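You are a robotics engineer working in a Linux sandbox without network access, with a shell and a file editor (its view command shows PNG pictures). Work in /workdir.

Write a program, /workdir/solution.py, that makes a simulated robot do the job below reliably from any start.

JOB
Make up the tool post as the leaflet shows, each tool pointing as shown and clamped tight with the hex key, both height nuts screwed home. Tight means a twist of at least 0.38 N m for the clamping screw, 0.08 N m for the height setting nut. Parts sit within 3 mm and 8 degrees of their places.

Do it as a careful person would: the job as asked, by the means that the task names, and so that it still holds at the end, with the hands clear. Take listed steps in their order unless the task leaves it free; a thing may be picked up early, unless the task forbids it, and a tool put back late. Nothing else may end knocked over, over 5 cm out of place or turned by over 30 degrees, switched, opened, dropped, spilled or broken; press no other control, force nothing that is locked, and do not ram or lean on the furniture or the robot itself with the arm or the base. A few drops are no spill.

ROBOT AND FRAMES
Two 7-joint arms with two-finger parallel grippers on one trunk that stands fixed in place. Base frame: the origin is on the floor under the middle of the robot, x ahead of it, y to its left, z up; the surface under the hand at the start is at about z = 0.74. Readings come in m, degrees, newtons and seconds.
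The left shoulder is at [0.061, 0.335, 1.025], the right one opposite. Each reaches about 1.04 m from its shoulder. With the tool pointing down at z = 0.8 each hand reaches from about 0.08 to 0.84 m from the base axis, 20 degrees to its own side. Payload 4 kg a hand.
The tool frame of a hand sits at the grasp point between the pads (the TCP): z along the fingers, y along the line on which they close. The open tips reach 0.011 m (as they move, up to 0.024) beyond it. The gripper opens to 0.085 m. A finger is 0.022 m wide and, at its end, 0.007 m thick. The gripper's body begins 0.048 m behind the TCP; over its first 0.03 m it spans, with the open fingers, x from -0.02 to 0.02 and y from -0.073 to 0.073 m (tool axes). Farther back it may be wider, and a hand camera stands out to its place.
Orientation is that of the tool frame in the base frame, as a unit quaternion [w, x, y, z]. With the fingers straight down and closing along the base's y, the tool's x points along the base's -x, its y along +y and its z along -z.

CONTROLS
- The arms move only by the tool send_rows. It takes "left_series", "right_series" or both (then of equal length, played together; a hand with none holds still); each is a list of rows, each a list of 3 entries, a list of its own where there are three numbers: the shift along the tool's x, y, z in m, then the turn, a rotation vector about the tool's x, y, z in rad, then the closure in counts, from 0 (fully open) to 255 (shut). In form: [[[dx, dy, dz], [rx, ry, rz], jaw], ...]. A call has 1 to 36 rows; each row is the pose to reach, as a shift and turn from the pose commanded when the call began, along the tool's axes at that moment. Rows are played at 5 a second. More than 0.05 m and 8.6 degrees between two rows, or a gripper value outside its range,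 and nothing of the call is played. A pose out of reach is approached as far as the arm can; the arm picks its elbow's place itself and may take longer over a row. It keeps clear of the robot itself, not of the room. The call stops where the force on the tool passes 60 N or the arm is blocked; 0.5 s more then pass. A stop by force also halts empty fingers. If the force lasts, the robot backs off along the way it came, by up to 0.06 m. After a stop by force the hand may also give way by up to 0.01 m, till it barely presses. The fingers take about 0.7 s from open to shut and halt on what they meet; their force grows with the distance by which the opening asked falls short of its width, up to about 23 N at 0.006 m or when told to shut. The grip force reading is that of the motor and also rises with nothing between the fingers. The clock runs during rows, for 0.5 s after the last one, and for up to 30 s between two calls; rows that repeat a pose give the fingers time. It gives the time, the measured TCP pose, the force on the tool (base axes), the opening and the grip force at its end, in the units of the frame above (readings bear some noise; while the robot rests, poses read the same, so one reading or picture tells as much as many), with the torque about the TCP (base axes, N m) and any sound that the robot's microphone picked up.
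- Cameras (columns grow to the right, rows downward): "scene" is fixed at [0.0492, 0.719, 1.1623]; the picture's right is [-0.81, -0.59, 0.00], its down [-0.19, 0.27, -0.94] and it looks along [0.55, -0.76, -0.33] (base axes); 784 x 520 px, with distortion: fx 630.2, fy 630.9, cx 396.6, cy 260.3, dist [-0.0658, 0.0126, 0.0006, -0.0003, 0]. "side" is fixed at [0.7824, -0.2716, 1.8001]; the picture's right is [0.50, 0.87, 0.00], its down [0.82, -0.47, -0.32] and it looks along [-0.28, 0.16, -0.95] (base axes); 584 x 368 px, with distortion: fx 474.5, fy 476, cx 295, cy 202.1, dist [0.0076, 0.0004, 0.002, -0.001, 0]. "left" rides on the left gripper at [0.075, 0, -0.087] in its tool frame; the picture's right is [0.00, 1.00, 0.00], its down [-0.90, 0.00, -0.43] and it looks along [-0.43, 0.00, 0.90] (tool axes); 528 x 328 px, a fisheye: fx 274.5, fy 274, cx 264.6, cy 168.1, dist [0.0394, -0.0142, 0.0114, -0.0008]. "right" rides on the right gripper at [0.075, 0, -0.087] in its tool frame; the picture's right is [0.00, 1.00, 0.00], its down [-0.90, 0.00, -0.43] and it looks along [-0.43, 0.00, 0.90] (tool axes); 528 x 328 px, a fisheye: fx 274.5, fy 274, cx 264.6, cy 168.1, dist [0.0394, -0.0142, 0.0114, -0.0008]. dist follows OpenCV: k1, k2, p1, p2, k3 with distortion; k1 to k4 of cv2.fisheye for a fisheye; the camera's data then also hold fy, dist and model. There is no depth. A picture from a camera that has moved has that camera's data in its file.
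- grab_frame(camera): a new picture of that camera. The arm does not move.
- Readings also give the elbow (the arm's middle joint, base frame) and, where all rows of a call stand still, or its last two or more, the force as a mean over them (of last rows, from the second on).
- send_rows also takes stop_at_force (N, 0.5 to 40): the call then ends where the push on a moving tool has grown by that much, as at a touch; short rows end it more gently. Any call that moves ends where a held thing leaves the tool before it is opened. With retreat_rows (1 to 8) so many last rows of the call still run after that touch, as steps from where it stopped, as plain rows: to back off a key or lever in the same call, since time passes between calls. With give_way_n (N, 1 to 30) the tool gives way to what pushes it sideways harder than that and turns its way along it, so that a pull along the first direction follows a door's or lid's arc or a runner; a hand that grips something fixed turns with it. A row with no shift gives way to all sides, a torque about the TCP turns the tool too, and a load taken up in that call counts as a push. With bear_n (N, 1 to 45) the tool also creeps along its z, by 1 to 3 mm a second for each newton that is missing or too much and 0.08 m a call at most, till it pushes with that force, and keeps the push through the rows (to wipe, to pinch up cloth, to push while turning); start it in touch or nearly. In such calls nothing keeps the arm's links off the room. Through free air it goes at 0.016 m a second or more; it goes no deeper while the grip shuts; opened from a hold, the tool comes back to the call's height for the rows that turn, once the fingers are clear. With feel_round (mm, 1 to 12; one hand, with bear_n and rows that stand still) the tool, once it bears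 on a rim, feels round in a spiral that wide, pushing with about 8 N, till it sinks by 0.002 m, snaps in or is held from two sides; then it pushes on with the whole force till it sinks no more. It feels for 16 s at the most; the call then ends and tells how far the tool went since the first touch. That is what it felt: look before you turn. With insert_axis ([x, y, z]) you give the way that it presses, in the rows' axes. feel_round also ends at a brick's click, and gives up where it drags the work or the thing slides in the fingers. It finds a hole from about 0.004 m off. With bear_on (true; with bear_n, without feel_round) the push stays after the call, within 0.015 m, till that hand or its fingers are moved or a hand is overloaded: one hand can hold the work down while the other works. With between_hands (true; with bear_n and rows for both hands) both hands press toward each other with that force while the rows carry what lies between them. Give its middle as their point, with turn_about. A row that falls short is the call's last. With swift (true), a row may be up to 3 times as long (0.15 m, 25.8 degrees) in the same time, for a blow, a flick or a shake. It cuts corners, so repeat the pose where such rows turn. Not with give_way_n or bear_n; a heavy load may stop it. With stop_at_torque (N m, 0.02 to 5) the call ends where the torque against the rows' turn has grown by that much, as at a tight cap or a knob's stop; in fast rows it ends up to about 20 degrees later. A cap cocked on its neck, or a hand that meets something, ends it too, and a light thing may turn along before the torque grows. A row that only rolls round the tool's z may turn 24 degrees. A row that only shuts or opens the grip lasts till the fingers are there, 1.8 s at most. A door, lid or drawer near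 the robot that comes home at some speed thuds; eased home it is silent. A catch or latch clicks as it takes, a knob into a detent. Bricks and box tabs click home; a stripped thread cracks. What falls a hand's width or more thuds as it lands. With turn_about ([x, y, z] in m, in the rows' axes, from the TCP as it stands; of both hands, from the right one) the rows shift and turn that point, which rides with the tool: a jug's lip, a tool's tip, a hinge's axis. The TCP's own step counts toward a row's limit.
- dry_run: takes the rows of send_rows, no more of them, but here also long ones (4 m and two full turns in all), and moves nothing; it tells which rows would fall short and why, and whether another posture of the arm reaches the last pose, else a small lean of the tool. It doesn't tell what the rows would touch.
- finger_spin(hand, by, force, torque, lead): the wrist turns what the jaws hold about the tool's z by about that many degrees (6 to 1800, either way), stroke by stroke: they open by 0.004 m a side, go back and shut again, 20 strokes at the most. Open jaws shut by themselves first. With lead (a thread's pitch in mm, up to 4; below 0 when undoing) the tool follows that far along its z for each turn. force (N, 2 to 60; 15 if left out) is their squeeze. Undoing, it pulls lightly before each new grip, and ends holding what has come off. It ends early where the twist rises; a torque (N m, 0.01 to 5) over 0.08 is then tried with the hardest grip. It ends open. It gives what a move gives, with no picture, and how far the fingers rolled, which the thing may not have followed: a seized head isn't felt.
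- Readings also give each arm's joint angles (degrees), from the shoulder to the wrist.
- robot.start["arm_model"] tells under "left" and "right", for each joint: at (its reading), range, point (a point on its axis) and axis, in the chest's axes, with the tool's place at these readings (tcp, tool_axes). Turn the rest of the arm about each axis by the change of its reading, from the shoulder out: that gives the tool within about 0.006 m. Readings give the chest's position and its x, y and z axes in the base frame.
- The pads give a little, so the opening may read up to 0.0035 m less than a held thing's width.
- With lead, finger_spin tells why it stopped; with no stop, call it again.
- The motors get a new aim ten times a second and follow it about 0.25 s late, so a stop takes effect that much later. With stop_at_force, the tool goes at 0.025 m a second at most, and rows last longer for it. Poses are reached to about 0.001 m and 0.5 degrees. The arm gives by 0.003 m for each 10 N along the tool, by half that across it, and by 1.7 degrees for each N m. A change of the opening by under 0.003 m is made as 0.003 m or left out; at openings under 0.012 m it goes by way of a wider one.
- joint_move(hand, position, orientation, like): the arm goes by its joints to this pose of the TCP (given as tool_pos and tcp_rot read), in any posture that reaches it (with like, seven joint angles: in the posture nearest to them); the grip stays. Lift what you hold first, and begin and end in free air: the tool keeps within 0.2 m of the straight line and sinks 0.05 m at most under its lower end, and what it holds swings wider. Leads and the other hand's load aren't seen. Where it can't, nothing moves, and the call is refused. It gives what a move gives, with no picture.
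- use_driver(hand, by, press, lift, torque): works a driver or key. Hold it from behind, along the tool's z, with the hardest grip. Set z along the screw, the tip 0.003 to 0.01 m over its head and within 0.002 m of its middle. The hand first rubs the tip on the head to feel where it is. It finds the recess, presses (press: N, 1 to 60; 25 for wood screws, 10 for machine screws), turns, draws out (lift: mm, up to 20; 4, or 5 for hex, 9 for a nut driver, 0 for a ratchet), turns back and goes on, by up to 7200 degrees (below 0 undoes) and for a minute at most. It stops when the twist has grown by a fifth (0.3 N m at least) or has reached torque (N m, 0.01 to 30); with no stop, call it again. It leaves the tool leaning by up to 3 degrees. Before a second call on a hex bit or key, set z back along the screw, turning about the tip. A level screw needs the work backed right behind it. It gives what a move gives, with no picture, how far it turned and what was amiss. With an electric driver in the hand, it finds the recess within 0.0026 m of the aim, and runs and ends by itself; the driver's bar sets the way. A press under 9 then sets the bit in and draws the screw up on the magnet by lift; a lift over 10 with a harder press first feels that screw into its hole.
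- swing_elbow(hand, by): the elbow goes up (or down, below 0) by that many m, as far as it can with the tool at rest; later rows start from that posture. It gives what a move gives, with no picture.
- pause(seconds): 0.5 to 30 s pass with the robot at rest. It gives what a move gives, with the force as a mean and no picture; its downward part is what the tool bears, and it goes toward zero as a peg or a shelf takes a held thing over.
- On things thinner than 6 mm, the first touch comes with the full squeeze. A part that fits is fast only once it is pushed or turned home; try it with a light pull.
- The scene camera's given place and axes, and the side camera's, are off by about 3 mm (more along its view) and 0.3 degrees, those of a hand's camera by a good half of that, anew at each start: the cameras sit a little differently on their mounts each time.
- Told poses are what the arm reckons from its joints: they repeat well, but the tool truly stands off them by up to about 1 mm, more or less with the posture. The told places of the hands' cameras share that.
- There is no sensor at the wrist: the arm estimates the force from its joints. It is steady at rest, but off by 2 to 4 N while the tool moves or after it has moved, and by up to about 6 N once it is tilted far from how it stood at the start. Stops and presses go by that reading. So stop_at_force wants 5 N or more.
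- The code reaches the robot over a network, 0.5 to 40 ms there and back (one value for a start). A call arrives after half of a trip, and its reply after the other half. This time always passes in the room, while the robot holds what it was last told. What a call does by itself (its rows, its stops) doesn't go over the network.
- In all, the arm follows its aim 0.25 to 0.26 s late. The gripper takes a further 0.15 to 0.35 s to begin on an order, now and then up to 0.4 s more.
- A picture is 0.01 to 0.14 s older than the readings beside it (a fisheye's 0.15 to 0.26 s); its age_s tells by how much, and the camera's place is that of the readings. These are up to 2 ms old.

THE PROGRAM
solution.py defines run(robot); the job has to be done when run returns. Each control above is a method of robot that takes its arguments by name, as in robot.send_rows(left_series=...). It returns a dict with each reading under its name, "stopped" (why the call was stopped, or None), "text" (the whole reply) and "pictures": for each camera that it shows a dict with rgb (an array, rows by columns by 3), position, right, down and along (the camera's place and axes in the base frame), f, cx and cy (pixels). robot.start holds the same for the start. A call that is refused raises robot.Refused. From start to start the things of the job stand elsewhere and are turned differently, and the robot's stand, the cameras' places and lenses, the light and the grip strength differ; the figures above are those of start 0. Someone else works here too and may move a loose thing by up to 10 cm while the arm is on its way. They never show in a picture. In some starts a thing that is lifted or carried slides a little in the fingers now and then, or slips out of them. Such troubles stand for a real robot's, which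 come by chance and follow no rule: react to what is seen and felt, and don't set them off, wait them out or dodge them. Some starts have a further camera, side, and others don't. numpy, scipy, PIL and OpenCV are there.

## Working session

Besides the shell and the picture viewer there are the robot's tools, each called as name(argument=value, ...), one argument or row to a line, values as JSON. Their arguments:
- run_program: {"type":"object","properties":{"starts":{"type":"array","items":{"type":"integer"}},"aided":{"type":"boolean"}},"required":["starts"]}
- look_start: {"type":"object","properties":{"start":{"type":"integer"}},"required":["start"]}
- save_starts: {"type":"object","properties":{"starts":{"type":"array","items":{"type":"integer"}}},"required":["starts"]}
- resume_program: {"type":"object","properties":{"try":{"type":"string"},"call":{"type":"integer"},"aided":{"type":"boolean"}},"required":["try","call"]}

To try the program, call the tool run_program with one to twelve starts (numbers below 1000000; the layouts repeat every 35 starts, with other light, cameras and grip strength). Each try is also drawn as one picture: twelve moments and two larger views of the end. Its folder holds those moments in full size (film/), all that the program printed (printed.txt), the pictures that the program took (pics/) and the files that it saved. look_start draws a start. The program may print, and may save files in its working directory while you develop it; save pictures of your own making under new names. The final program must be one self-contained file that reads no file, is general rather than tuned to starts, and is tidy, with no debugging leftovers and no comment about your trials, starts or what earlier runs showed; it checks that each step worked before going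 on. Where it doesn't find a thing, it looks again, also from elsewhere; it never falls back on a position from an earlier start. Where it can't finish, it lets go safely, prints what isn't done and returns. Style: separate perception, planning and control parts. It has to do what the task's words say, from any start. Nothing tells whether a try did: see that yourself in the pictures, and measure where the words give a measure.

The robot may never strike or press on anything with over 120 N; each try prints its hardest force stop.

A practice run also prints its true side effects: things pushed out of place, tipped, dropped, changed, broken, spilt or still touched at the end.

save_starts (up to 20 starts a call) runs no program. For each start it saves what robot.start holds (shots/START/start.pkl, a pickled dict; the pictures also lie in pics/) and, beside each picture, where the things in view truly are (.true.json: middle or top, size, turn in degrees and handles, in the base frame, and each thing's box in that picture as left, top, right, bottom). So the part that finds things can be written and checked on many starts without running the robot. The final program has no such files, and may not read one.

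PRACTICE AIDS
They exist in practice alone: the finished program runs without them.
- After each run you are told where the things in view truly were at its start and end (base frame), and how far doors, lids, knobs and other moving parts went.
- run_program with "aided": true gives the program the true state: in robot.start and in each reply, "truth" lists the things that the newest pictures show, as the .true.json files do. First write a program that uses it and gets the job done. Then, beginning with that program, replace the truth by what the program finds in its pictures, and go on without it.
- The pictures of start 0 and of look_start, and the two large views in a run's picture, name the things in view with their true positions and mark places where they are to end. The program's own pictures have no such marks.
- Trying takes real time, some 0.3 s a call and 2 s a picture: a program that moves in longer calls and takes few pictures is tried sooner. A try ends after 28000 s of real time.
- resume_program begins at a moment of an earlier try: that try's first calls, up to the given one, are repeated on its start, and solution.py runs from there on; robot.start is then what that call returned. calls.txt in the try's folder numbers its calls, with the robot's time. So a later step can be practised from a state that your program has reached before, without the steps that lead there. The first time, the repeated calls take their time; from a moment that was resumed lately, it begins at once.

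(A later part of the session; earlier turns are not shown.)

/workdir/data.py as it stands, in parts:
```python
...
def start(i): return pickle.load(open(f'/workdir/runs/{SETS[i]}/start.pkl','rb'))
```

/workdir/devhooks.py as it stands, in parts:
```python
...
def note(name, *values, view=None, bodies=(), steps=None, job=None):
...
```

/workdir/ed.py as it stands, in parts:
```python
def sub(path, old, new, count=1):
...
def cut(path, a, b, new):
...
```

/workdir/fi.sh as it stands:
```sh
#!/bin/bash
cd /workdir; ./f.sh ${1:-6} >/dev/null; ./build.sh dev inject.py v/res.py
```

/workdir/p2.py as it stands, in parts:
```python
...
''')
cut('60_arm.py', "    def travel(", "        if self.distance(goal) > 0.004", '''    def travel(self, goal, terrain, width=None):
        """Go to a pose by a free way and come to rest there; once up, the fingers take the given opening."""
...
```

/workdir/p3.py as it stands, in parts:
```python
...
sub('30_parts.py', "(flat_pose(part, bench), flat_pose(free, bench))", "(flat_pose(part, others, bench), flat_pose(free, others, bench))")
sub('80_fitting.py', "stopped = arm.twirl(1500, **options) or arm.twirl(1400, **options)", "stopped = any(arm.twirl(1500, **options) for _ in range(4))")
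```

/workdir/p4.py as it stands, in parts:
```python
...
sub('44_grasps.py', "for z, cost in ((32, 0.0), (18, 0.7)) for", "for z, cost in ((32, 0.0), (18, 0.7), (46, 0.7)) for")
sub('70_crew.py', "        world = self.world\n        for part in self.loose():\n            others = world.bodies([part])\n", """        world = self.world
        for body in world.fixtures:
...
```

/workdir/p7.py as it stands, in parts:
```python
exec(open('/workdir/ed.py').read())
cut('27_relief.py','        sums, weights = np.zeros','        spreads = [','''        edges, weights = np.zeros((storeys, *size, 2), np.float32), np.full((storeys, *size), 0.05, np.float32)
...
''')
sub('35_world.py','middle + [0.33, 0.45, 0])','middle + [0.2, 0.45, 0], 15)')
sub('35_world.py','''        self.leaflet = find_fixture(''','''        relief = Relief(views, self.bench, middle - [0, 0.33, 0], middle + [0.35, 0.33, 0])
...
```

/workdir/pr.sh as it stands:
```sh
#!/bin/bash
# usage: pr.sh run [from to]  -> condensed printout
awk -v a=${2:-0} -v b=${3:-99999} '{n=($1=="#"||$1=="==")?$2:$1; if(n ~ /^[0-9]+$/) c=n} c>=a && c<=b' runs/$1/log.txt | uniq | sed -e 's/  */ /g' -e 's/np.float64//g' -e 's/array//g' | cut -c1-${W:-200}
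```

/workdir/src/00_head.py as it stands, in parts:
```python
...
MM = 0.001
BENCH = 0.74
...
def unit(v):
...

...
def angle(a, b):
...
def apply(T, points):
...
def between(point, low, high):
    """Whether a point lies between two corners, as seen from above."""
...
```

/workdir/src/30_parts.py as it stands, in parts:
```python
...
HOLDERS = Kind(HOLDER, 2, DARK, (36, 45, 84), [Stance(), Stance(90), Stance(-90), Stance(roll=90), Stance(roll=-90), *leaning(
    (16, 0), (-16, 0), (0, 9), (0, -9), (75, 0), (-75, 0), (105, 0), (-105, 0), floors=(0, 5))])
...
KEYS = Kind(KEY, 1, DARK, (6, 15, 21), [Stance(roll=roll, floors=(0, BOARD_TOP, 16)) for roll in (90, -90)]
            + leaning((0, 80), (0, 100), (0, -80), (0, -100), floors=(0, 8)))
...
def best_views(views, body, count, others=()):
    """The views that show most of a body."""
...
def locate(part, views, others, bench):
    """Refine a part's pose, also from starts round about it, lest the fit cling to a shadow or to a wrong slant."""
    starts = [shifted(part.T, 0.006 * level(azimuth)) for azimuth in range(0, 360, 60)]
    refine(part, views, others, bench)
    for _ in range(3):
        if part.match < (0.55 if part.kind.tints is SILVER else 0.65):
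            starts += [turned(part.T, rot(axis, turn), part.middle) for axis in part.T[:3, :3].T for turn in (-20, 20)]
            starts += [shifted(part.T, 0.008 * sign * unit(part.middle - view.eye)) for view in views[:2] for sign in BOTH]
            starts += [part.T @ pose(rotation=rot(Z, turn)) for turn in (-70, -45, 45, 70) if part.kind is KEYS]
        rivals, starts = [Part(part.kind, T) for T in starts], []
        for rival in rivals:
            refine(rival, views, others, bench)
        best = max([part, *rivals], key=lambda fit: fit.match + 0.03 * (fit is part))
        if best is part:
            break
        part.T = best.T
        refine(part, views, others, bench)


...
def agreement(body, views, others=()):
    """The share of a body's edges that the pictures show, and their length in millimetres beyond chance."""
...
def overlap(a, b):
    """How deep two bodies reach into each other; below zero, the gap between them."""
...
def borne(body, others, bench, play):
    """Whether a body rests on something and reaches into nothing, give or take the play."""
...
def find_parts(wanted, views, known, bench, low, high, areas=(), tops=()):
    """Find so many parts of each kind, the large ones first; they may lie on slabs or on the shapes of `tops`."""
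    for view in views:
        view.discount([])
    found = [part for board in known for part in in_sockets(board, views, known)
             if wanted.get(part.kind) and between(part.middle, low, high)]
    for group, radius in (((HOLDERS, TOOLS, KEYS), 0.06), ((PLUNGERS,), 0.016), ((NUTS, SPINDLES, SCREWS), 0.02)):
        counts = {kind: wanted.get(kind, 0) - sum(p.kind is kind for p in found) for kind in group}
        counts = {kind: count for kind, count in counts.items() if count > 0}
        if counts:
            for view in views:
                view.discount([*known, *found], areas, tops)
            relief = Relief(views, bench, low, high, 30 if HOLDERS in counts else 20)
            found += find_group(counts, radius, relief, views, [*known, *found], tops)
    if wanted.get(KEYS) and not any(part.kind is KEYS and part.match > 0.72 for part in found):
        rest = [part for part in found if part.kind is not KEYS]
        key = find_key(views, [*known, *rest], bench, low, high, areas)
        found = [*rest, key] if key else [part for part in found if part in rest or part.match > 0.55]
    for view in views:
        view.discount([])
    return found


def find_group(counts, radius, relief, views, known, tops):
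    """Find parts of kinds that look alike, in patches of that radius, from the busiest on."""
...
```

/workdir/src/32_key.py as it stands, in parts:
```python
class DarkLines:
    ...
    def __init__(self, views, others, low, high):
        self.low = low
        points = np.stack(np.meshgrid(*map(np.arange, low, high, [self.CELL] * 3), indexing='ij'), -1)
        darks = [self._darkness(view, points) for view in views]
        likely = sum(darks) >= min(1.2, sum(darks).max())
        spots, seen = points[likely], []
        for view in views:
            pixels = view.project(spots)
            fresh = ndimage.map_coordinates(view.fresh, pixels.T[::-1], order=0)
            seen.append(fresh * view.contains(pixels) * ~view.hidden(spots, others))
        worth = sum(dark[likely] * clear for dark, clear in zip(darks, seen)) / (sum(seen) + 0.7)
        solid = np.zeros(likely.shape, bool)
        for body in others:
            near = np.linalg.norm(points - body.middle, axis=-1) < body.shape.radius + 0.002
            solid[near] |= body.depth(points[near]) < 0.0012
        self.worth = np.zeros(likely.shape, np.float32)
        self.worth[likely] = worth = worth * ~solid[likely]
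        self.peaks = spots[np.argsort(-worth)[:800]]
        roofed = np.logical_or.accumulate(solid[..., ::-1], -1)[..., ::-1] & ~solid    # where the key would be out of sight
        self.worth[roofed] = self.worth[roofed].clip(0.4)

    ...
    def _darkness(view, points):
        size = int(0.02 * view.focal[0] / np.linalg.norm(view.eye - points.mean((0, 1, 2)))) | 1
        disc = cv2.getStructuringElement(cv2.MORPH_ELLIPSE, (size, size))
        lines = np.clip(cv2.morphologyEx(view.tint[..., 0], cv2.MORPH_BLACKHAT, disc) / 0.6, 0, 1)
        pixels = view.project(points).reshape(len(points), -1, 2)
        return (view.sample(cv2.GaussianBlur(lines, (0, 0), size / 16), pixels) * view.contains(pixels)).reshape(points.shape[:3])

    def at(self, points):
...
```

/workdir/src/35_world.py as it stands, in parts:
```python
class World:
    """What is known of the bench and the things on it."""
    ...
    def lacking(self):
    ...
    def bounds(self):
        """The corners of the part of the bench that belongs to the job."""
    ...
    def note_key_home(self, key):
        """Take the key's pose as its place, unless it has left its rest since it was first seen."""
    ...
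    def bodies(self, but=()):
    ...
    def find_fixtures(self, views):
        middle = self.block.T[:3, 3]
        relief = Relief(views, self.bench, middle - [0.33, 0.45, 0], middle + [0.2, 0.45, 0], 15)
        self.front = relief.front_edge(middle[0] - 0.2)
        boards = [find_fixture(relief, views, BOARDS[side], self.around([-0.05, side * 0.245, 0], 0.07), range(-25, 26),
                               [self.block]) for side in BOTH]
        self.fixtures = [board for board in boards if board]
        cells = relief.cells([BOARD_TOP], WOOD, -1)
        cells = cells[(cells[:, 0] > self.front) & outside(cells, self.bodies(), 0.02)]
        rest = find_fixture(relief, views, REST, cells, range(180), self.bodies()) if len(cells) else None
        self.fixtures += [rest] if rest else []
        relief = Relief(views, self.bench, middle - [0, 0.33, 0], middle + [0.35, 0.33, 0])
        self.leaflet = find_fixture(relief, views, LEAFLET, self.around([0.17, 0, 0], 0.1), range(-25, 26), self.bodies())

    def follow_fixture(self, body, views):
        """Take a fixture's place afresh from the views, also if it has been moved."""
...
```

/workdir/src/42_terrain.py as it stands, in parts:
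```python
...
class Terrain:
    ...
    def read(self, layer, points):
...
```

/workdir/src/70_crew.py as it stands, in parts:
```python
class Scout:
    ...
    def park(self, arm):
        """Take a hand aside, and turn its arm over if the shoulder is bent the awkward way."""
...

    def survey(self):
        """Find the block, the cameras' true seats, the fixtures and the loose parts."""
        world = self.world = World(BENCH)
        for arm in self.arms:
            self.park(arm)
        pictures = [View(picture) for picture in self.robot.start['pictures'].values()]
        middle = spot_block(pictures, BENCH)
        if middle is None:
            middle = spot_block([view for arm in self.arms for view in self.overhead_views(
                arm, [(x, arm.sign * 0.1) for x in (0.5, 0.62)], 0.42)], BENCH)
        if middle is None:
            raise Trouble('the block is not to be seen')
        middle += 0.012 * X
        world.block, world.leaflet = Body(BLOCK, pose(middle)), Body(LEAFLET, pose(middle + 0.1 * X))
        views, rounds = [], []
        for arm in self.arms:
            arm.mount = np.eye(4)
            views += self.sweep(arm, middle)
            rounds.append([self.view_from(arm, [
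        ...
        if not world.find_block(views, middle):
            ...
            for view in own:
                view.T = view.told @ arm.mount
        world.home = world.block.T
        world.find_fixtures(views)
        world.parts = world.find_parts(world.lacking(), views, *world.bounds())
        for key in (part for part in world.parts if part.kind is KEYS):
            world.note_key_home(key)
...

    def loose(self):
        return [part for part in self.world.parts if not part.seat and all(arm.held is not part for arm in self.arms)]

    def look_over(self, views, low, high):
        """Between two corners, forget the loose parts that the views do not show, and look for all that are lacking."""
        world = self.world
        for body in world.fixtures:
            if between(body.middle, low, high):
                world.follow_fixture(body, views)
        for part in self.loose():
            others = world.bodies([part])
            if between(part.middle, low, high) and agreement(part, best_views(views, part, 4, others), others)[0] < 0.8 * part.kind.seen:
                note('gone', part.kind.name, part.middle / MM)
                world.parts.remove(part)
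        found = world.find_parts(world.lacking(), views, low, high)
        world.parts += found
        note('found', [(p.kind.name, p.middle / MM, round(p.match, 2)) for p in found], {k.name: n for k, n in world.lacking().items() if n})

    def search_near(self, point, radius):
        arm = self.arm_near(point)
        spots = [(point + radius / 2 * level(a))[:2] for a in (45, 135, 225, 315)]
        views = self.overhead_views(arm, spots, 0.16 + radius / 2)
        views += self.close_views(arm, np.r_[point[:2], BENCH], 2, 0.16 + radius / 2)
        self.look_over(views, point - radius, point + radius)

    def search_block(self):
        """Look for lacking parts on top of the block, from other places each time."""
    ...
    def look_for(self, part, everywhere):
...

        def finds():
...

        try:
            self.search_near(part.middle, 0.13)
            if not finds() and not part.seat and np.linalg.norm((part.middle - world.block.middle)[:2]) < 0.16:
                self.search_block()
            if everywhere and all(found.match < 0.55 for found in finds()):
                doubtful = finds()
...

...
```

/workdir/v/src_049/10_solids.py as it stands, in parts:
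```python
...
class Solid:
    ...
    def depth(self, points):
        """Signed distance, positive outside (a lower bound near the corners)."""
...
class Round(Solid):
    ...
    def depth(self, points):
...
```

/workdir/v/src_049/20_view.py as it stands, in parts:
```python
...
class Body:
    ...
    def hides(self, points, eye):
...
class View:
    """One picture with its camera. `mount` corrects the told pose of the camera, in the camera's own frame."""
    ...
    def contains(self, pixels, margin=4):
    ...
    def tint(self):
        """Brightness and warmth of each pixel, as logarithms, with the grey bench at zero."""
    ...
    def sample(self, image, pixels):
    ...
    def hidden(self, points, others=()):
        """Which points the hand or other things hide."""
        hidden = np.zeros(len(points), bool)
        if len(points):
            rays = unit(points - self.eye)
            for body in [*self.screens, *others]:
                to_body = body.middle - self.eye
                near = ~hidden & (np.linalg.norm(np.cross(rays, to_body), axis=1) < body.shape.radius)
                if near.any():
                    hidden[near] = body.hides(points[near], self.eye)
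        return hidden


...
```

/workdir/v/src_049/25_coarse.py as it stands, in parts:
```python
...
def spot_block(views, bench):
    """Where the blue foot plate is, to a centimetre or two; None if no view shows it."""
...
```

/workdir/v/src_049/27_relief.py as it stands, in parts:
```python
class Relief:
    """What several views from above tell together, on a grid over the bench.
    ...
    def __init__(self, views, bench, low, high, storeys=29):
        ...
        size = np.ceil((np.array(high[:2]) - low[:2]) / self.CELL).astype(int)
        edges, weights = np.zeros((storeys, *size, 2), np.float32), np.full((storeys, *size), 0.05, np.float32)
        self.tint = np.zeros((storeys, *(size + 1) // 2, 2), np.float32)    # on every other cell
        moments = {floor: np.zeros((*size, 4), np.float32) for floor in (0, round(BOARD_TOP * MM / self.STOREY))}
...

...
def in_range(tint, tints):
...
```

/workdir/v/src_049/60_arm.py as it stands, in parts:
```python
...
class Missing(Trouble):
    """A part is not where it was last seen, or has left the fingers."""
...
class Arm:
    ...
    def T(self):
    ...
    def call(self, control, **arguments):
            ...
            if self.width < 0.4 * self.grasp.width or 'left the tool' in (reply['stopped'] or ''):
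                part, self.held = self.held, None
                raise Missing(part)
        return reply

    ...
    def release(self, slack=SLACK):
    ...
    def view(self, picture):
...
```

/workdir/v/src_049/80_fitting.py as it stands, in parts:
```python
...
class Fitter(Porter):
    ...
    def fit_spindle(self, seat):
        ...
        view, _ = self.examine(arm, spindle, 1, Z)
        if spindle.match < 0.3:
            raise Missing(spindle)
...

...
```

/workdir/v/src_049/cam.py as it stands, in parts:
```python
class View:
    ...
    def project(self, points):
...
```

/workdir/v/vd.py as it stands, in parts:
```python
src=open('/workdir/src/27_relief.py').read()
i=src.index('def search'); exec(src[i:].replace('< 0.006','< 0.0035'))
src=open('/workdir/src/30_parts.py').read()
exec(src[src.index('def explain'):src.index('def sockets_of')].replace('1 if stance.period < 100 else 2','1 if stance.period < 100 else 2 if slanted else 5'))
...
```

```bash
cd /workdir && cat > v/e.py <<'EOF'
exec(open('/workdir/ed.py').read())
sub('30_parts.py', """            relief = Relief(views, bench, low, high, 30 if HOLDERS in counts else 20)
            found += find_group(counts, radius, relief, views, [*known, *found], tops)
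""", """            storeys = 30 if HOLDERS in counts and high[1] - low[1] < 0.5 else 20    # a dropped holder may stand on end
            found += find_group(counts, radius, Relief(views, bench, low, high, storeys), views, [*known, *found], tops)
""")
sub('35_world.py', """        relief = Relief(views, self.bench, middle - [0, 0.33, 0]""", """
    def find_leaflet(self, views):
        middle = self.block.T[:3, 3]
        relief = Relief(views, self.bench, middle - [0, 0.33, 0]""")
sub('70_crew.py', "        world.find_fixtures(views)\n", "        world.find_fixtures(views)\n        world.find_leaflet(views)\n")
sub('27_relief.py', """        edges, weights = np.zeros((storeys, *size, 2), np.float32), np.full((storeys, *size), 0.05, np.float32)
""", """        edges, weights = np.zeros((storeys, *size, 2), np.float32), np.full((storeys, *size), 0.05, np.float32)
""")
cut('32_key.py', "        points = np.stack(", "        spots, seen", """        points = np.stack(np.meshgrid(*map(np.arange, low, high, [self.CELL] * 3), indexing='ij'), -1)
        darks = [self._darkness(view, points) for view in views]
        total = sum(dark.astype(np.float32) for dark in darks)
        likely = total >= min(1.2, total.max())
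""")
cut('32_key.py', "        pixels = view.project(points).reshape", "    def at(", """        lines = cv2.GaussianBlur(lines, (0, 0), size / 16)
        return np.array([view.sample(lines, pixels) * view.contains(pixels) for pixels in map(view.project, points)], np.float16)

""")
sub('32_key.py', """            near = np.linalg.norm(points - body.middle, axis=-1) < body.shape.radius + 0.002
            solid[near] |= body.depth(points[near]) < 0.0012
""", """            for sheet, filled in zip(points, solid):
                near = np.linalg.norm(sheet - body.middle, axis=-1) < body.shape.radius + 0.002
                filled[near] |= body.depth(sheet[near]) < 0.0012 if near.any() else False
""")
EOF
python3 v/e.py && ./fi.sh 8 && sed -i 's/w.find_fixtures(views\[:8\]+views\[12:20\]); rss/w.find_fixtures(views[:8]+views[12:20]); rss("f"); w.find_leaflet(views[:8]+views[12:20]); rss/' t80.py && python3 t80.py | cut -c1-300
```

```text
3326 solution.py
base 96 96 1
24
views 177 177 2
f 353 267 5
fixtures 363 246 8Traceback (most recent call last):
  File "/workdir/t80.py", line 9, in <module>
    f=w.find_parts(w.lacking(),views[:8]+views[12:20],*w.bounds()); print(len(f)); rss('parts')
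  File "/workdir/src/35_world.py", line 102, in find_parts
    return find_parts(wanted, views, self.bodies(but), self.bench, np.maximum(low[:2], [self.front, -1]), high,
                      self.blind_areas())
  File "/workdir/src/30_parts.py", line 326, in find_parts
    found += find_group(counts, radius, Relief(views, bench, low, high, storeys), views, [*known, *found], tops)
             ~~~~~~~~~~^^^^^^^^^^^^^^^^^^^^^^^^^^^^^^^^^^^^^^^^^^^^^^^^^^^^^^^^^^^^^^^^^^^^^^^^^^^^^^^^^^^^^^^^^
  File "/workdir/src/30_parts.py", line 339, in find_group
    cells = relief.cells(sorted({h for kind in kinds for h in kind.heights}), kinds[0].tints, BUSY, round(radius / 0.003))
  File "/workdir/src/27_relief.py", line 71, in cells
    fits = np.any([in_range(self.tint[round(h * MM / self.STOREY)], tints) for h in heights], 0)
                            ~~~~~~~~~^^^^^^^^^^^^^^^^^^^^^^^^^^^^^
IndexError: index 28 is out of bounds for axis 0 with size 20
```

```bash
cd /workdir && W=190 ./pr.sh 050_start12 205 560 | grep -v '^ *# ' | head -70; echo ......; W=190 ./pr.sh 050_start12 950 1130 | grep -v -E 'lap|wrench|ease' | head -60
```

```text
 206 block [-0.63 -0.67 0. ] 0.8 
 206 examine [ 0.04 -0.02 0.16] 0.73 TRUE [ 1.19 0.16 -0.11] yaw 90.0 90 tilt 0 0.9 
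 206 warmth 0.96 
 207 DRIFT right plunger [-0. 0. -0.9 0. ]
== 207 fit the left spindle 0 t 324.1 wall 828 cpu 99
 207 plan spindle 0.06 pick l g0 tilt0 | place l g0 tilt0
 215 inspect spindle [-0.19 0.16 -0.04] 0.71 TRUE [ 0.57 -0.11 0.32] yaw -90.0 31 tilt 0 0.0 
 215 plan spindle 0.05 pick l g1 tilt0 | place l g1 tilt0
 219 hover [-0.11 0.23 -0.02] 0.67 TRUE [ 0.68 -0.35 0.34] yaw -90.0 -30 tilt 0 0.0 
 221 took 14.0 13.9 22.6 1.12 
 223 slid? 0.63 0.64 
 223 gauge [-0.44 0.59 -0.08] [ 0.24 -0.3 -0.36] 0.63 TRUE [ 0.83 -0.01 0.06] yaw -90.0 -30 tilt 0 0.4 
 223 plan spindle 0.02 place l g1 tilt0
INJECTED drop of spindle [0.653, 0.051, 0.846]
fit the left spindle: a spindle is not where it should be
== 229 fit the left spindle 1 t 365.5 wall 858 cpu 101
 247 found [] {'spindle': 1} 
 250 block [0.72 0.49 0. ] 0.75 
 250 examine [-0.81 -2.23 -0.23] 0.25 TRUE [16.14 -0.98 16.14] yaw -67.0 30 tilt 75 1.3 
fit the left spindle: a spindle is not where it should be
 251 DRIFT left spindle [14.1 -2.9 14.9 23. ]
== 251 fit the left spindle 2 t 392.4 wall 882 cpu 104
 269 found [] {'spindle': 1} 
 319 gone nut [ 867.72 -228.35 754.86] 
 319 found [] {'nut': 1, 'spindle': 1} 
 324 block [ 0.59 -0.3 0. ] 0.75 
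 324 examine [ 0.06 -1.56 -0.37] 0.26 TRUE [14.64 -1.72 16.26] yaw -67.0 30 tilt 75 1.4 
fit the left spindle: a spindle is not where it should be
== 325 fit the left spindle 3 t 499.0 wall 964 cpu 115
 343 found [] {'nut': 1, 'spindle': 1} 
 393 found [] {'nut': 1, 'spindle': 1} 
 398 block [0.01 0.27 0. ] 0.74 
 398 examine [ 0.21 -1.74 -0.86] 0.26 TRUE [14.5 -1.71 16.74] yaw -67.0 29 tilt 75 1.3 
fit the left spindle: a spindle is not where it should be
== 399 fit the left spindle 4 t 617.5 wall 1056 cpu 131
 417 found [] {'nut': 1, 'spindle': 1} 
 467 found [('nut', ([ 867.62, -228.24, 755.29]), (0.76))] {'spindle': 1} 
 472 block [ 0.11 -0.21 0. ] 0.76 
 472 examine [-0.34 -1.54 -0.64] 0.31 TRUE [14.57 -1.26 16.53] yaw -67.0 28 tilt 75 0.6 
 472 turn -18.86 0.22 
 479 square 0 0.0 
 482 square 16 0.0 
 485 square -16 21.6 
 488 square 30 0.0 
 491 square 8 0.0 
 494 square -8 0.0 
 497 square 23 0.0 
 500 square -23 0.0 
fit the left spindle: the spindle could not be turned square
== 503 fit the left spindle 5 t 786.2 wall 1182 cpu 143
 506 block [-0.04 -0.01 0. ] 0.72 
 506 examine [ 0.01 -1.17 -0.51] 0.26 TRUE [ 99.39 7.4 -56.61] yaw -94.0 28 tilt 100 0.9 
fit the left spindle: a spindle is not where it should be
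== 507 fit the left spindle 6 t 789.7 wall 1186 cpu 143
 525 found [('spindle', ([753.75, 56.94, 751.1 ]), (0.62))] {} 
 532 inspect spindle [0.24 0.09 1.55] 0.72 TRUE [0.1 0.04 0.22] yaw -94.0 38 tilt 100 99.2 
 532 plan spindle 9.62 pick l g17 tilt17 | put l g17 tilt0 @[ 0.55 -0.1 0.75] | pick l g5 tilt15 | place l g5 tilt67
 536 hover [0.31 0.04 0.49] 0.62 TRUE [-0.04 0.03 -0.22] yaw -94.0 -179 tilt 100 98.7 
 538 took 13.7 13.9 23.6 0.56 
 540 slid? 0.6 0.63 
 540 gauge [-0.55 0.32 -0.03] [ 0.35 1.44 -0.51] 0.6 TRUE [ 0.2 0.13 -0.05] yaw -93.0 -178 tilt 100 100.1 
 540 plan spindle 6.14 put l g17 tilt0 @[ 0.55 -0.1 0.75] | pick l g5 tilt15 | place l g5 tilt67
 544 slid? 0.53 0.58 
 544 gauge [1.68 0.3 0.34] [ 0.06 -1.56 -0.31] 0.53 TRUE [ 0.08 0.16 -1.44] yaw 153.0 -120 tilt 82 80.7 
 548 plan spindle 1.14 pick l g5 tilt15 | place l g5 tilt67
 555 inspect spindle [ 1.35 0.38 -0.05] 0.57 TRUE [-0.69 -0.5 -0.85] yaw 153.0 -161 tilt 82 82.0 
 555 plan spindle 1.14 pick l g5 tilt15 | place l g5 tilt67
 559 hover [ 0.48 -0.01 -0.03] 0.71 TRUE [-1.07 -0.53 -0.83] yaw 153.0 -120 tilt 82 82.0 
......
 951 hover [ 0.41 0.87 -0.02] 0.77 TRUE [-0.08 0.83 0.11] yaw -85.0 5 tilt 0 90.1 
 953 took 7.2 6.9 22.9 0.69 
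 955 gauge [-0.01 -0.28 -0.04] [ 0.17 -0.12 0.42] 0.64 TRUE [-0.57 0.95 0.26] yaw -85.0 5 tilt 0 90.1 
 955 plan key 6.21 pass l g0 tilt45 @[ 0.56 -0.01 0.98] | place l g0 tilt0
 # 957 2542.0 send_rows ['heard: thud'] [-0.6 -0.5 1.5]
INJECTED drop of key [0.487, -0.004, 0.89]
tighten the near left screw: a key is not where it should be
== 960 tighten the near left screw 1 t 2544.7 wall 2479 cpu 184
 978 found [('key', ([474.89, 69.79, 755.51]), (0.77))] {} 
 978 plan key inf 
 987 inspect key [0.7 0.57 0.78] 0.85 TRUE [ 7.51 0. -4.37] yaw -127.0 -43 tilt 27 76.4 
 987 plan key inf 
 987 makeshift ('right', ([ 0., 0., 74.]), ([-0., 0., -1.]), (1.1539824267684953)) 
 993 hover [ 0.43 -0.01 0.42] 0.82 TRUE [ 7.55 -0.14 -4.61] yaw -127.0 -43 tilt 27 76.0 
 995 took 6.8 6.5 22.9 0.69 
 997 gauge [-0.44 0.82 0.02] [ 0.54 -0.31 0.67] 0.69 TRUE [ 6.6 0.99 -5.24] yaw -127.0 -44 tilt 29 75.7 
 # 1001 2617.2 send_rows ['stopped in row 12 (right hand): force'] [-0.8 2.1 -0.5]
 # 1002 2618.7 send_rows ['stopped in row 2 (right hand): force'] [-1.2 1.8 0.8]
 # 1004 2621.2 send_rows ['stopped in row 1 (right hand): force'] [-1.7 0.5 1.2]
tighten the near left screw: a key is not where it should be
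== 1005 tighten the near left screw 2 t 2621.2 wall 2533 cpu 190
 # 1006 2622.9 send_rows ['stopped in row 2 (right hand): the held thing left the tool'] [-2.1 0.2 -0.8]
tighten the near left screw: the hand met something on its way
== 1007 tighten the near left screw 3 t 2622.9 wall 2535 cpu 190
 1060 gone nut [ 867.62 -228.24 755.29] 
 1060 found [('key', ([457.43, 136.68, 742.69]), (0.78))] {'nut': 1} 
 1060 plan key inf 
 1069 inspect key [0.36 0.26 0.33] 0.92 TRUE [ 0.18 -9.82 -0.02] yaw 150.0 -120 tilt 0 90.0 
 1069 plan key 7.88 pick r g27 tilt0 | pass l g0 tilt65 @[ 0.57 -0. 0.94] | place l g0 tilt0
 1075 hover [-0.42 -0.78 0.01] 0.9 TRUE [ 0.54 -9. 0.01] yaw 150.0 -120 tilt 0 90.1 
 1077 took 7.2 6.9 23.0 -1.4 
 1079 gauge [0.19 0.39 0.07] [ 0.17 -0. 0.32] 0.61 TRUE [ 0.87 -9.62 -0.27] yaw 150.0 -120 tilt 0 90.1 
 1079 plan key 6.47 pass l g0 tilt65 @[ 0.57 -0. 0.94] | place l g0 tilt0
 1088 gauge [ 0.04 -1.22 0. ] [-0.61 0.11 0.12] 0.79 TRUE [ 0.39 0.27 -1.57] yaw 179.0 -93 tilt 25 86.9 
 1092 took 6.1 6.0 [-1.1 0.3 0.2] [-0.6 0.2 2.5] 
 1095 gauge [0.09 0.04 0.12] [-0.12 0.1 -0.3 ] 0.69 TRUE [ 0.7 0.17 -1.83] yaw 179.0 -93 tilt 25 86.6 
 1095 plan key 0.01 place l g0 tilt0
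 1103 block [ 0.75 -0.05 0. ] 0.82 
 1103 tip [-1.5 -0.4 42.15] [0.4 0.72 0.77 0.55 0.4 0.36] 
 # 1105 2789.9 send_rows ['stopped in row 7 (left hand): force'] [-1. 0.4 2.5]
 # 1106 2791.3 send_rows ['stopped in row 3 (left hand): force'] [-0.5 0.6 2.3]
 1106 rim 0.77 error [-0.54 -0.59 0. ] [ 0.1 0.46 -0. ] [-1.42 0.2 42.91] 
 1117 key grip 6.1 [-0.1 1.1 0.4] 
```

```bash
cd /workdir && cat > v/e.py <<'EOF'
exec(open('/workdir/ed.py').read())
sub('27_relief.py', """        fits = np.any([in_range(self.tint[round(h * MM / self.STOREY)], tints) for h in heights], 0)
""", """        storeys = [round(height * MM / self.STOREY) for height in heights]
        fits = np.any([in_range(self.tint[storey], tints) for storey in storeys if storey < len(self.tint)], 0)
""")
sub('60_arm.py', """                part, self.held = self.held, None
                raise Missing(part)""", """                part = self.held
                self.release()
                raise Missing(part)""")
cut('70_crew.py', "    def look_over(self", "    def search_near", '''    def look_over(self, views, low, high):
        """Between two corners, look for the parts that are lacking, and for those that the views do not show in their places."""
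        world, doubtful = self.world, []
        for body in world.fixtures:
            if between(body.middle, low, high):
                world.follow_fixture(body, views)
        for part in (part for part in self.loose() if between(part.middle, low, high)):
            others = world.bodies([part])
            if agreement(part, best_views(views, part, 4, others), others)[0] < 0.8 * part.kind.seen:
                note('gone', part.kind.name, part.middle / MM)
                doubtful.append(part)
        world.parts = [part for part in world.parts if part not in doubtful]
        found = world.find_parts(world.lacking(), views, low, high)
        world.parts += found
        for part in doubtful:
            if world.lacking()[part.kind] and all(overlap(part, other) < 0.002 for other in found):
                world.parts.append(part)
        note('found', [(p.kind.name, p.middle / MM, round(p.match, 2)) for p in found], {k.name: n for k, n in world.lacking().items() if n})

''')
sub('70_crew.py', """            if not finds() and not part.seat and np.linalg.norm((part.middle - world.block.middle)[:2]) < 0.16:
                self.search_block()
""", """            if not finds() and (everywhere or not part.seat) and np.linalg.norm((part.middle - world.block.middle)[:2]) < 0.16:
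                self.search_block()
                world.parts = [p for p in world.parts if not (part.seat and p in finds() and in_seat(p, part.seat))]
""")
sub('70_crew.py', """        try:
            self.search_near(part.middle, 0.13)""", """        def in_seat(found, seat):
            place = world.block.T @ seat.T
            return np.linalg.norm(found.middle - apply(place, found.shape.middle)) < 0.004 and angle(found.T[:3, 2], Z) < 8

        try:
            self.search_near(part.middle, 0.13)""")
EOF
python3 v/e.py && ./fi.sh 8 && python3 t80.py | cut -c1-200; grep -h -A3 'examine' runs/04[89]*/log.txt runs/050*/log.txt | grep -B1 ' turn ' | grep -v '^--' | paste - - | awk '{for(i=1;i<=NF;i++) if($i=="TRUE"){m=$(i-1)}; print m, $NF}' | sort -n | awk '{printf "%s/%s ", $1, $2}'
```

```text
3337 solution.py
base 95 95 1
24
views 177 177 1
f 353 267 5
fixtures 362 246 7
15
parts 455 256 56
   79 key fits [(0.23, 0.29, -1, [456.0, -152.0, 749.0]), (0.19, 0.14, -7, [450.0, -155.0, 753.0]), (0.17, 0.15, -3, [452.0, -148.0, 750.0]), (0.97, 0.7, 98, [453.0, 33.0, 781.0]), (0.82, 0.59, 55, [4
key 643 315 218
terrain 643 315 219
makeshift 643 315 219
0.31/0.22 0.58/0.73 0.65/0.77 0.67/0.68 0.68/0.55 0.68/0.62 0.68/0.69 0.68/0.71 0.69/0.61 0.69/0.66 0.69/0.67 0.69/0.74 0.69/0.76 0.7/0.68 0.7/0.75 0.7/0.77 0.71/0.53 0.71/0.61 0.71/0.69 0.71/0.69 0.71/0.76 0.71/0.8 0.72/0.64 0.72/0.69 0.72/0.83 0.73/0.62 0.73/0.63 0.73/0.74 0.73/0.83 0.74/0.66 0.74/0.68 0.75/0.67 0.75/0.79 0.75/0.81 0.75/0.81 0.75/0.84 0.75/0.86 0.76/0.81 0.76/0.82 0.76/0.83 0.76/0.84 0.76/0.86 0.77/0.69 0.78/0.66 0.78/0.67 0.78/0.75 0.78/0.79 0.78/0.84 0.79/0.67 0.79/0.79 0.79/0.9 0.8/0.72 0.81/0.68 0.81/0.76 0.81/0.82 0.81/0.82 0.84/0.69 
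```

```bash
cd /workdir && W=190 ./pr.sh 050_start23 415 640 | grep -v '^ *# ' | grep -v -E 'block|plan' | head -50; echo ......; W=190 ./pr.sh 050_start23 1025 1200 | grep -v -E 'lap|wrench|ease' | head -40;  echo ......; W=190 ./pr.sh 050_start24 760 860 | grep -v -E 'lap|wrench|ease' | head -20
```

```text
 416 took 11.9 11.8 21.0 1.23 
 418 gauge [ 0.25 -0.63 0. ] [ 0.27 0.34 -0.05] 0.67 TRUE [ 2.17 -0.59 -0.41] yaw 19.0 -72 tilt 12 12.3 
fit the left tool: a tool is not where it should be
== 426 fit the left tool 1 t 731.4 wall 1148 cpu 135
 445 found [('tool', ([613.21, 436.04, 745.96]), (0.86))] {} 
 452 inspect tool [-0.04 -0.36 0.09] 0.85 TRUE [ 1.85 -0.26 -0.55] yaw 12.0 -79 tilt 0 0.1 
 456 hover [-0.04 -0.14 0.07] 0.63 TRUE [ 1.92 -0.12 -0.61] yaw 12.0 -79 tilt 0 0.1 
 458 took 11.9 11.8 20.6 0.9 
 460 gauge [ 0.53 -0.5 -0.07] [-0.03 -0.48 -0.04] 0.63 TRUE [1.92 0.21 0.13] yaw 12.0 -79 tilt 0 0.5 
 465 gauge [-0.3 -0.56 0.54] [-0.02 1.19 0.07] 0.7 TRUE [-0.53 1.65 0.95] yaw 91.0 1 tilt 0 0.4 
 468 bed 1.43 -0.42 [-0.3 0.1 0.3] 
 473 slot 0 0.61 [-27.88 67.34 40.57] 11.9 [-0.1 1.4 -1.7] 
 479 nudged [-0.09 0.78 -0.55] [-1.2 1.2 -2.4] 0.0 
 484 examine [-1.4 1.73 0.03] 0.51 TRUE [ 0.62 -0.08 0.99] yaw 93.0 1 tilt 0 0.5 
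 484 insert shows 1.0 
 489 nudged [0.33 0.17 0.15] [-1.2 1.4 -1.1] 0.0 
 494 examine [-0.01 1.74 0.04] 0.5 TRUE [ 1.34 -0.13 0.97] yaw 93.0 0 tilt 0 0.3 
 494 insert shows 1.0 
 495 DRIFT left tool [0.8 0.7 0.5 2. ]
== 495 fit the right tool 0 t 848.5 wall 1233 cpu 141
 504 inspect tool [-0.79 0.09 0.11] 0.74 TRUE [-1.58 -1.94 0.26] yaw -54.0 -144 tilt 9 6.8 
 508 hover [ 0.25 -0.17 -0.03] 0.64 TRUE [-2.03 -1.48 0.33] yaw -54.0 -145 tilt 9 6.8 
 510 took 11.9 11.8 20.8 0.66 
 512 gauge [ 0.01 0.36 -0.28] [-0.03 0.54 0.25] 0.8 TRUE [-1.62 -1.46 0.07] yaw -55.0 -145 tilt 8 7.1 
 516 gauge [ 0.03 0.47 -0.33] [ 0.11 0.66 -0.17] 0.78 TRUE [0.35 1.39 0.3 ] yaw -89.0 -179 tilt 2 1.2 
 519 bed 1.17 -0.31 [-0.5 0.3 2.4] 
 524 slot 0 0.46 [-32.85 -66.77 40.64] 11.9 [ 0.7 -0.5 0.5] 
 530 nudged [ 0.04 -0.22 0.11] [-0.2 0. 1. ] 5.3 
 534 examine [-1.08 -1.17 -0.01] 0.73 TRUE [0.38 2.13 1.16] yaw -88.0 -180 tilt 0 0.2 
 534 insert shows 1.0 
 535 DRIFT right tool [-1.1 0.4 0.5 1. ]
== 535 fit the near left screw 0 t 914.2 wall 1281 cpu 143
 544 inspect screw [-0.51 -0.63 -0.2 ] 0.52 TRUE [ 0.16 2.73 -1.85] yaw 97.0 -20 tilt 81 82.0 
 547 hover [-0.22 -0.12 -0.01] 0.47 TRUE [ 0.36 2.81 -1.85] yaw 97.0 157 tilt 81 82.0 
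 549 missed [ 0.03 -0.41 -1.88] 12.9 [-0.8 -0.2 1.5] 
fit the near left screw: the fingers did not get hold of the screw
== 552 fit the near left screw 1 t 943.4 wall 1300 cpu 145
 559 inspect screw [ 0.26 -0.2 -0.06] 0.47 TRUE [-0.45 -0.24 -1.82] yaw 144.0 30 tilt 81 82.0 
 563 hover [ 0.38 0.71 -0.03] 0.43 TRUE [-0.84 -0.95 -1.79] yaw 144.0 -156 tilt 81 82.0 
 565 took 12.9 13.0 20.9 0.91 
 567 slid? 0.65 0.67 
 567 gauge [-1.38 -0.23 -0.28] [0.02 0.68 0.31] 0.65 TRUE [ 0.2 0. -0.71] yaw 147.0 -156 tilt 81 81.3 
 571 gauge [ 1.13 -0.42 -0.1 ] [-0.03 -0.35 -0.36] 0.73 TRUE [ 0.2 0.07 -0.2 ] yaw 77.0 91 tilt 0 0.5 
 573 insert [-25.98 68.56 60.25] 1.75 
 591 height 0.47 [-0.7 -0.9 -1.7] 
 593 DRIFT left holder [-0.7 0. 0.2 -1. ]; right tool [-0.3 0.3 0.5 1. ]; near left screw [-0.7 0.7 -0.2 0. ]; left tool [0.3 0.7 0.5 0. ]
== 593 fit the far left screw 0 t 1228.7 wall 1510 cpu 149
 601 inspect screw [-0.35 -1.02 -8.96] 0.64 TRUE [-0.36 2.79 7.11] yaw 97.0 153 tilt 81 82.0 
 601 makeshift None 
 608 pushed False [-24. -41.57 0. ] [-22.25 -40.13 1.72] 
......
 1025 DRIFT left spindle [-0.9 -1. -0.1 -1. ]; right tool [-0.5 0.3 0.5 -1. ]; near left screw [-0.5 -0.3 -0.2 0. ]; left tool [-0.5 0.7 0.5 0. ]; far left screw [-0.5 0.4 -0.2 0. ]
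== 1025 tighten the far right screw 0 t 3483.2 wall 3130 cpu 180
 1025 plan key 6.28 pass r g25 tilt26 @[0.62 0. 0.96] | place r g25 tilt0
INJECTED drop of key [0.596, 0.007, 0.947]
tighten the far right screw: a key is not where it should be
== 1029 tighten the far right screw 1 t 3492.7 wall 3137 cpu 181
 1052 key fits [(0.8, 0.67, 88, [624.0, 37.0, 772.0]), (0.74, 0.49, 33, [625.0, 5.0, 773.0]), (0.67, 0.6, 72, [625.0, 13.0, 772.0]), (0.63, 0.58, -2, [626.0, -2.0, 769.0]), (0.61, 0.6, -2, [
 1052 found [] {'key': 1} 
 1067 key fits [(0.59, 0.34, 10, [817.0, -49.0, 838.0]), (0.64, 0.39, 3, [817.0, -42.0, 842.0]), (0.57, 0.36, 11, [811.0, -51.0, 849.0]), (0.35, 0.32, -11, [809.0, -56.0, 860.0]), (0.47, 0.3
 1067 found on block [] 
 1117 key fits [(1.14, 0.83, 180, [629.0, -57.0, 758.0]), (1.14, 0.83, 181, [629.0, -57.0, 758.0]), (0.46, 0.39, 1, [657.0, -46.0, 781.0]), (0.22, 0.24, -10, [662.0, -56.0, 749.0]), (0.42, 0
 1117 found [('key', ([628.9 , -56.65, 758.12]), (0.83))] {} 
 1117 plan key inf 
 1117 makeshift ('left', ([26. , 0. , 91.7]), ([ 0., -0., -1.]), (1.9112515990791592)) 
 1122 hover [-0.16 -0.13 -0.08] 0.68 TRUE [ -0.42 -0.38 -10.44] yaw 132.0 -160 tilt 57 74.1 
 1124 took 5.9 6.5 20.0 0.49 
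 1127 gauge [-0.08 -0.43 -0.03] [ 0.04 0.04 -0.05] 0.42 TRUE [ 1.16 0.4 -11.68] yaw 134.0 -160 tilt 57 74.1 
 # 1131 3726.6 send_rows ['stopped in row 10 (left hand): force'] [-0.7 0.5 -1.2]
 # 1132 3727.9 send_rows ['stopped in row 3 (left hand): force'] [-0.8 0.1 -1.4]
tighten the far right screw: a key is not where it should be
== 1135 tighten the far right screw 2 t 3730.9 wall 3384 cpu 294
 1154 found [('key', ([609.07, 430.17, 743.37]), (0.84))] {} 
 1154 plan key 8.24 pick l g28 tilt0 | pass r g0 tilt46 @[ 0.49 -0. 0.96] | place r g0 tilt0
 1161 inspect key [-0.31 -0.02 -0.33] 0.82 TRUE [ 0.58 2.21 -0.02] yaw -77.0 13 tilt 0 90.0 
 1161 plan key 8.24 pick l g28 tilt0 | pass r g0 tilt46 @[ 0.49 -0. 0.96] | place r g0 tilt0
 1165 hover [ 0.17 -0.37 -0.04] 0.8 TRUE [0.4 2.57 0.01] yaw -77.0 13 tilt 0 90.0 
 1167 took 7.3 6.9 21.3 -1.06 
 1169 gauge [0.38 0.31 0.16] [ 0.35 -0.22 0.64] 0.69 TRUE [0.31 2.45 0.03] yaw -78.0 12 tilt 0 90.2 
 1169 plan key 6.78 pass r g0 tilt46 @[ 0.49 -0. 0.96] | place r g0 tilt0
 1177 gauge [-1.02 0.48 0.59] [0.09 0.28 0.07] 0.7 TRUE [-0.9 -0.04 1.06] yaw 0.0 101 tilt 46 101.0 
 1181 took 5.9 6.0 [-1.7 1.6 -0.3] [-0.1 0.6 -1.4] 
 1184 gauge [-0.13 0.54 -0.28] [ 0.08 -0.31 0.93] 0.66 TRUE [-0.61 0.62 0.46] yaw 0.0 101 tilt 46 101.8 
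 1184 plan key 0.78 place r g0 tilt0
 1192 block [-0.03 0.25 0. ] 0.73 
 1192 tip [ 0.5 -0.1 42.15] [0.64 0.79 0.77 0.7 0.59 0.59] 
 # 1194 3825.6 send_rows ['stopped in row 7 (right hand): force'] [-1.8 1.4 1.2]
 # 1195 3827.2 send_rows ['stopped in row 4 (right hand): force'] [-1.9 1.4 0.9]
 1195 rim 0.81 error [0. 0.05 0. ] [ 0.42 -1.16 0. ] [ 0.03 -0.16 42.96] 
......
 760 DRIFT left tool [0.6 0.8 0.3 1. ]; near left screw [ 0.5 0.5 -0.3 0. ]
== 760 tighten the far right screw 0 t 2137.0 wall 2243 cpu 154
 760 plan key 6.53 pass r g25 tilt25 @[ 0.57 -0. 0.95] | place r g25 tilt0
 # 761 2142.0 send_rows ['heard: thud'] [ 0.4 0.1 -0.4]
INJECTED drop of key [0.578, 0.015, 0.939]
tighten the far right screw: a key is not where it should be
== 764 tighten the far right screw 1 t 2144.7 wall 2249 cpu 154
 787 found [('key', ([ 453.52, -100.5 , 741.74]), (0.8))] {} 
 787 plan key inf 
 796 inspect key [0.18 0.66 1.27] 0.83 TRUE [-9.67 0.05 -0.01] yaw 60.0 150 tilt 0 90.0 
 796 plan key 7.79 pick l g28 tilt0 | pass r g0 tilt46 @[ 0.44 -0. 0.96] | place r g0 tilt0
 802 hover [ 0.52 -0.69 -0.03] 0.87 TRUE [-10.26 0.7 0.02] yaw 60.0 150 tilt 0 90.0 
 804 took 7.2 6.9 44.3 -1.13 
 806 gauge [-0.02 0.84 0.08] [-0.02 -0.19 0.52] 0.73 TRUE [-10.3 1.19 0.38] yaw 59.0 150 tilt 0 90.1 
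 806 plan key 6.38 pass r g0 tilt46 @[ 0.44 -0. 0.96] | place r g0 tilt0
 814 gauge [-0.65 -0.01 0.29] [ 0.72 0.25 -0. ] 0.73 TRUE [-0.48 -0.42 0.49] yaw 0.0 101 tilt 46 101.1 
 818 took 6.0 6.0 [-1. 0.3 2.6] [-2. -0.4 -0.7] 
 821 gauge [-0.15 0.85 -0.18] [ 0.18 -0.17 0.56] 0.61 TRUE [-0.32 0.52 0.01] yaw 0.0 101 tilt 46 101.6 
 821 plan key 0.38 place r g0 tilt0
 829 block [-0.76 1.44 -0. ] 0.64 
```

```bash
cd /workdir && cat > v/e.py <<'EOF'
exec(open('/workdir/ed.py').read())
sub('80_fitting.py', "if spindle.match < 0.3:", "if spindle.match < 0.42:")
sub('30_parts.py', "        best = max([part, *rivals], key=lambda fit: fit.match + 0.03 * (fit is part))\n",
 "        best = max([part, *rivals], key=lambda fit: fit.match + 0.03 * (fit is part) + 0.2 * borne(fit, others, bench, 0.004))\n")
sub('20_view.py', """        hidden = np.zeros(len(points), bool)
        if len(points):
            rays = unit(points - self.eye)
            for body in [*self.screens, *others]:
                to_body = body.middle - self.eye
                near = ~hidden & (np.linalg.norm(np.cross(rays, to_body), axis=1) < body.shape.radius)
                if near.any():
                    hidden[near] = body.hides(points[near], self.eye)
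        return hidden
""", """        hidden, rays = np.zeros(len(points), bool), unit(points - self.eye)
        for body in [*self.screens, *others]:
            near = np.flatnonzero(~hidden & (np.linalg.norm(np.cross(rays, body.middle - self.eye), axis=1) < body.shape.radius))
            for first in range(0, len(near), 5000):
                hidden[near[first:first + 5000]] = body.hides(points[near[first:first + 5000]], self.eye)
        return hidden
""")
cut('70_crew.py', "    def survey(self):", "        pictures = [View", '''    def survey(self):
        """Find the block, the cameras' true seats, the fixtures and the loose parts."""
        world = self.world = World(BENCH)
        for arm in self.arms:
            self.park(arm)
        views = self.survey_block(self.glimpse_block())
        world.home = world.block.T
        world.find_fixtures(views)
        world.find_leaflet(views)
        world.parts = world.find_parts(world.lacking(), views, *world.bounds())
        for key in (part for part in world.parts if part.kind is KEYS):
            world.note_key_home(key)
        note('survey', {k.name: n for k, n in world.lacking().items() if n}, len(world.fixtures), world.block.T[:3, 3] / MM)

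    def glimpse_block(self):
        """Roughly where the block stands, from the first pictures or else from new ones."""
''')
sub('70_crew.py', """        pictures = [View(picture) for picture in self.robot.start['pictures'].values()]
        middle = spot_block(pictures, BENCH)
""", """        middle = spot_block([View(picture) for picture in self.robot.start['pictures'].values()], BENCH)
""")
sub('70_crew.py', """        middle += 0.012 * X
        world.block,""", """        return middle + 0.012 * X

    def survey_block(self, middle):
        \"\"\"Look over the bench and round the block; finds the block and the cameras' seats, and gives the views of the bench.\"\"\"
        world = self.world
        world.block,""")
cut('70_crew.py', "                view.T = view.told @ arm.mount\n", "    def loose(self)", """                view.T = view.told @ arm.mount
        return views

""")
EOF
python3 v/e.py && ./fi.sh 8 && sed -n '/def survey(self)/,/def loose/p' src/70_crew.py && python3 t80.py | cut -c1-200
```

```text
3342 solution.py
    def survey(self):
        """Find the block, the cameras' true seats, the fixtures and the loose parts."""
        world = self.world = World(BENCH)
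        for arm in self.arms:
            self.park(arm)
        views = self.survey_block(self.glimpse_block())
        world.home = world.block.T
        world.find_fixtures(views)
        world.find_leaflet(views)
        world.parts = world.find_parts(world.lacking(), views, *world.bounds())
        for key in (part for part in world.parts if part.kind is KEYS):
            world.note_key_home(key)
        note('survey', {k.name: n for k, n in world.lacking().items() if n}, len(world.fixtures), world.block.T[:3, 3] / MM)

    def glimpse_block(self):
        """Roughly where the block stands, from the first pictures or else from new ones."""
        middle = spot_block([View(picture) for picture in self.robot.start['pictures'].values()], BENCH)
        if middle is None:
            middle = spot_block([view for arm in self.arms for view in self.overhead_views(
                arm, [(x, arm.sign * 0.1) for x in (0.5, 0.62)], 0.42)], BENCH)
        if middle is None:
            raise Trouble('the block is not to be seen')
        return middle + 0.012 * X

    def survey_block(self, middle):
        """Look over the bench and round the block; finds the block and the cameras' seats, and gives the views of the bench."""
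        world = self.world
        world.block, world.leaflet = Body(BLOCK, pose(middle)), Body(LEAFLET, pose(middle + 0.1 * X))
        views, rounds = [], []
        for arm in self.arms:
            arm.mount = np.eye(4)
            views += self.sweep(arm, middle)
            rounds.append([self.view_from(arm, [
                (camera_pose(middle + 0.06 * Z, azimuth + aside, dip, 0.2), abs(aside) / 100 + abs(dip - 70) / 100)
                for dip in (65, 75, 85, 95, 105) for aside in (0, -20, 20)]) for azimuth in (70, 140, 220, 290)])
        if not world.find_block(views, middle):
            raise Trouble('the block is not to be seen')
        for arm, round_ in zip(self.arms, rounds):
            own = [view for view in views if view.arm is arm]
            arm.mount = calibrate(world.block, [view for view in round_ if view] + best_views(own, world.block, 2))
            for view in own:
                view.T = view.told @ arm.mount
        return views

    def loose(self):
base 96 96 1
24
views 177 177 2
f 353 267 7
fixtures 362 246 9
15
parts 455 256 54
   79 key fits [(0.27, 0.3, 0, [444.0, -150.0, 757.0]), (0.25, 0.11, -11, [451.0, -156.0, 757.0]), (0.14, 0.11, -6, [456.0, -145.0, 766.0]), (0.87, 0.6, 70, [453.0, 28.0, 781.0]), (0.82, 0.59, 55, [45
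key 455 305 173
terrain 455 305 173
makeshift 455 305 174
```

```bash
cd /workdir && ls runs | sed 's/_start.*//' | uniq -c | awk '$1>6' | tr '\n' ' '; for b in $(ls runs | sed 's/_start.*//' | uniq -c | awk '$1>8{print $2}'); do for d in runs/${b}_*; do echo $d $(ls $d | wc -l) $(tail -1 $d/log.txt 2>/dev/null | cut -c1-80); done; done; cat src/25_coarse.py
```

```text
      7 008      12 039       7 041       7 047      12 048       8 049       8 050 runs/039_start1 32 == 0 find the things 0 t 0.0 wall 0 cpu 1
runs/039_start10 43 Not done: find the things, draw the block within reach, fit the left plunger, fi
runs/039_start11 238 VERDICT ['near right screw [52.2 0.6 -0.2] turn 0 tilt 0', 'left nut [-111.6 -1
runs/039_start12 29 == 0 find the things 0 t 0.0 wall 0 cpu 1
runs/039_start2 193 VERDICT ['left tool [1.2 1.8 0.3] turn 2 tilt 0', 'near left screw [52.2 0.6 -0
runs/039_start3 207 VERDICT ['near left screw [52.4 0.4 -0.2] turn 0 tilt 0', 'far right screw [ 0
runs/039_start4 29 == 0 find the things 0 t 0.0 wall 0 cpu 2
runs/039_start5 29 == 0 find the things 0 t 0.0 wall 0 cpu 2
runs/039_start6 144 VERDICT ['left spindle [-47.9 173.3 -37.1] turn 0 tilt 0', 'right spindle [-47.9
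runs/039_start7 29 == 0 find the things 0 t 0.0 wall 0 cpu 1
runs/039_start8 28 == 0 find the things 0 t 0.0 wall 0 cpu 2
runs/039_start9 28 == 0 find the things 0 t 0.0 wall 0 cpu 1
runs/048_start0 331 VERDICT ['right tool [-2.2 0.2 0.4] turn 2 tilt 0'] wall 3673
runs/048_start1 350 VERDICT ['left nut [ 37.3 308. -79.9] turn 0 tilt 98', 'right nut [-206.2 -162.
runs/048_start10 396 VERDICT fine wall 3694
runs/048_start11 29 == 0 find the things 0 t 0.0 wall 0 cpu 1
runs/048_start13 377 VERDICT fine wall 4433
runs/048_start18 28 == 0 find the things 0 t 0.0 wall 0 cpu 1
runs/048_start19 450 VERDICT ['left nut [ 21.2 107.1 -68. ] turn 0 tilt 0', 'right nut [ 21.2 219.1 -
runs/048_start2 296 VERDICT fine wall 3343
runs/048_start20 206 VERDICT ['left tool [ -8. -67.3 -4.5] turn 179 tilt 0', 'right tool [ 8. 67.2
runs/048_start4 361 VERDICT fine wall 3659
runs/048_start5 29 == 0 find the things 0 t 0.0 wall 0 cpu 1
runs/048_start9 28 == 0 find the things 0 t 0.0 wall 0 cpu 1
def grid_points(x_range, y_range, cell, height):
    xs, ys = np.arange(*x_range, cell), np.arange(*y_range, cell)
    return np.stack(np.broadcast_arrays(xs[:, None], ys[None, :], height), -1)


def spot_block(views, bench):
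    """Where the blue foot plate is, to a centimetre or two; None if no view shows it."""
    cell = 0.005
    points = grid_points((0.3, 0.95), (-0.5, 0.5), cell, bench + 0.014)
    votes = np.zeros(points.shape[:2], np.float32)
    for view in views:
        pixels = view.project(points)
        seen = view.contains(pixels)
        colour = view.sample(view.smooth, pixels)
        blueness = np.log((colour[..., 2] + 10) / (colour[..., 0] + 10))
        if seen.any():
            votes += seen * (blueness - np.median(blueness[seen]) > 0.4)
    share = cv2.blur(votes.clip(0, 2), (round(0.17 / cell), round(0.12 / cell)))
    if share.max() < 0.15:
        return None
    return points[share > 0.9 * share.max()].mean(0) - 0.014 * Z
```

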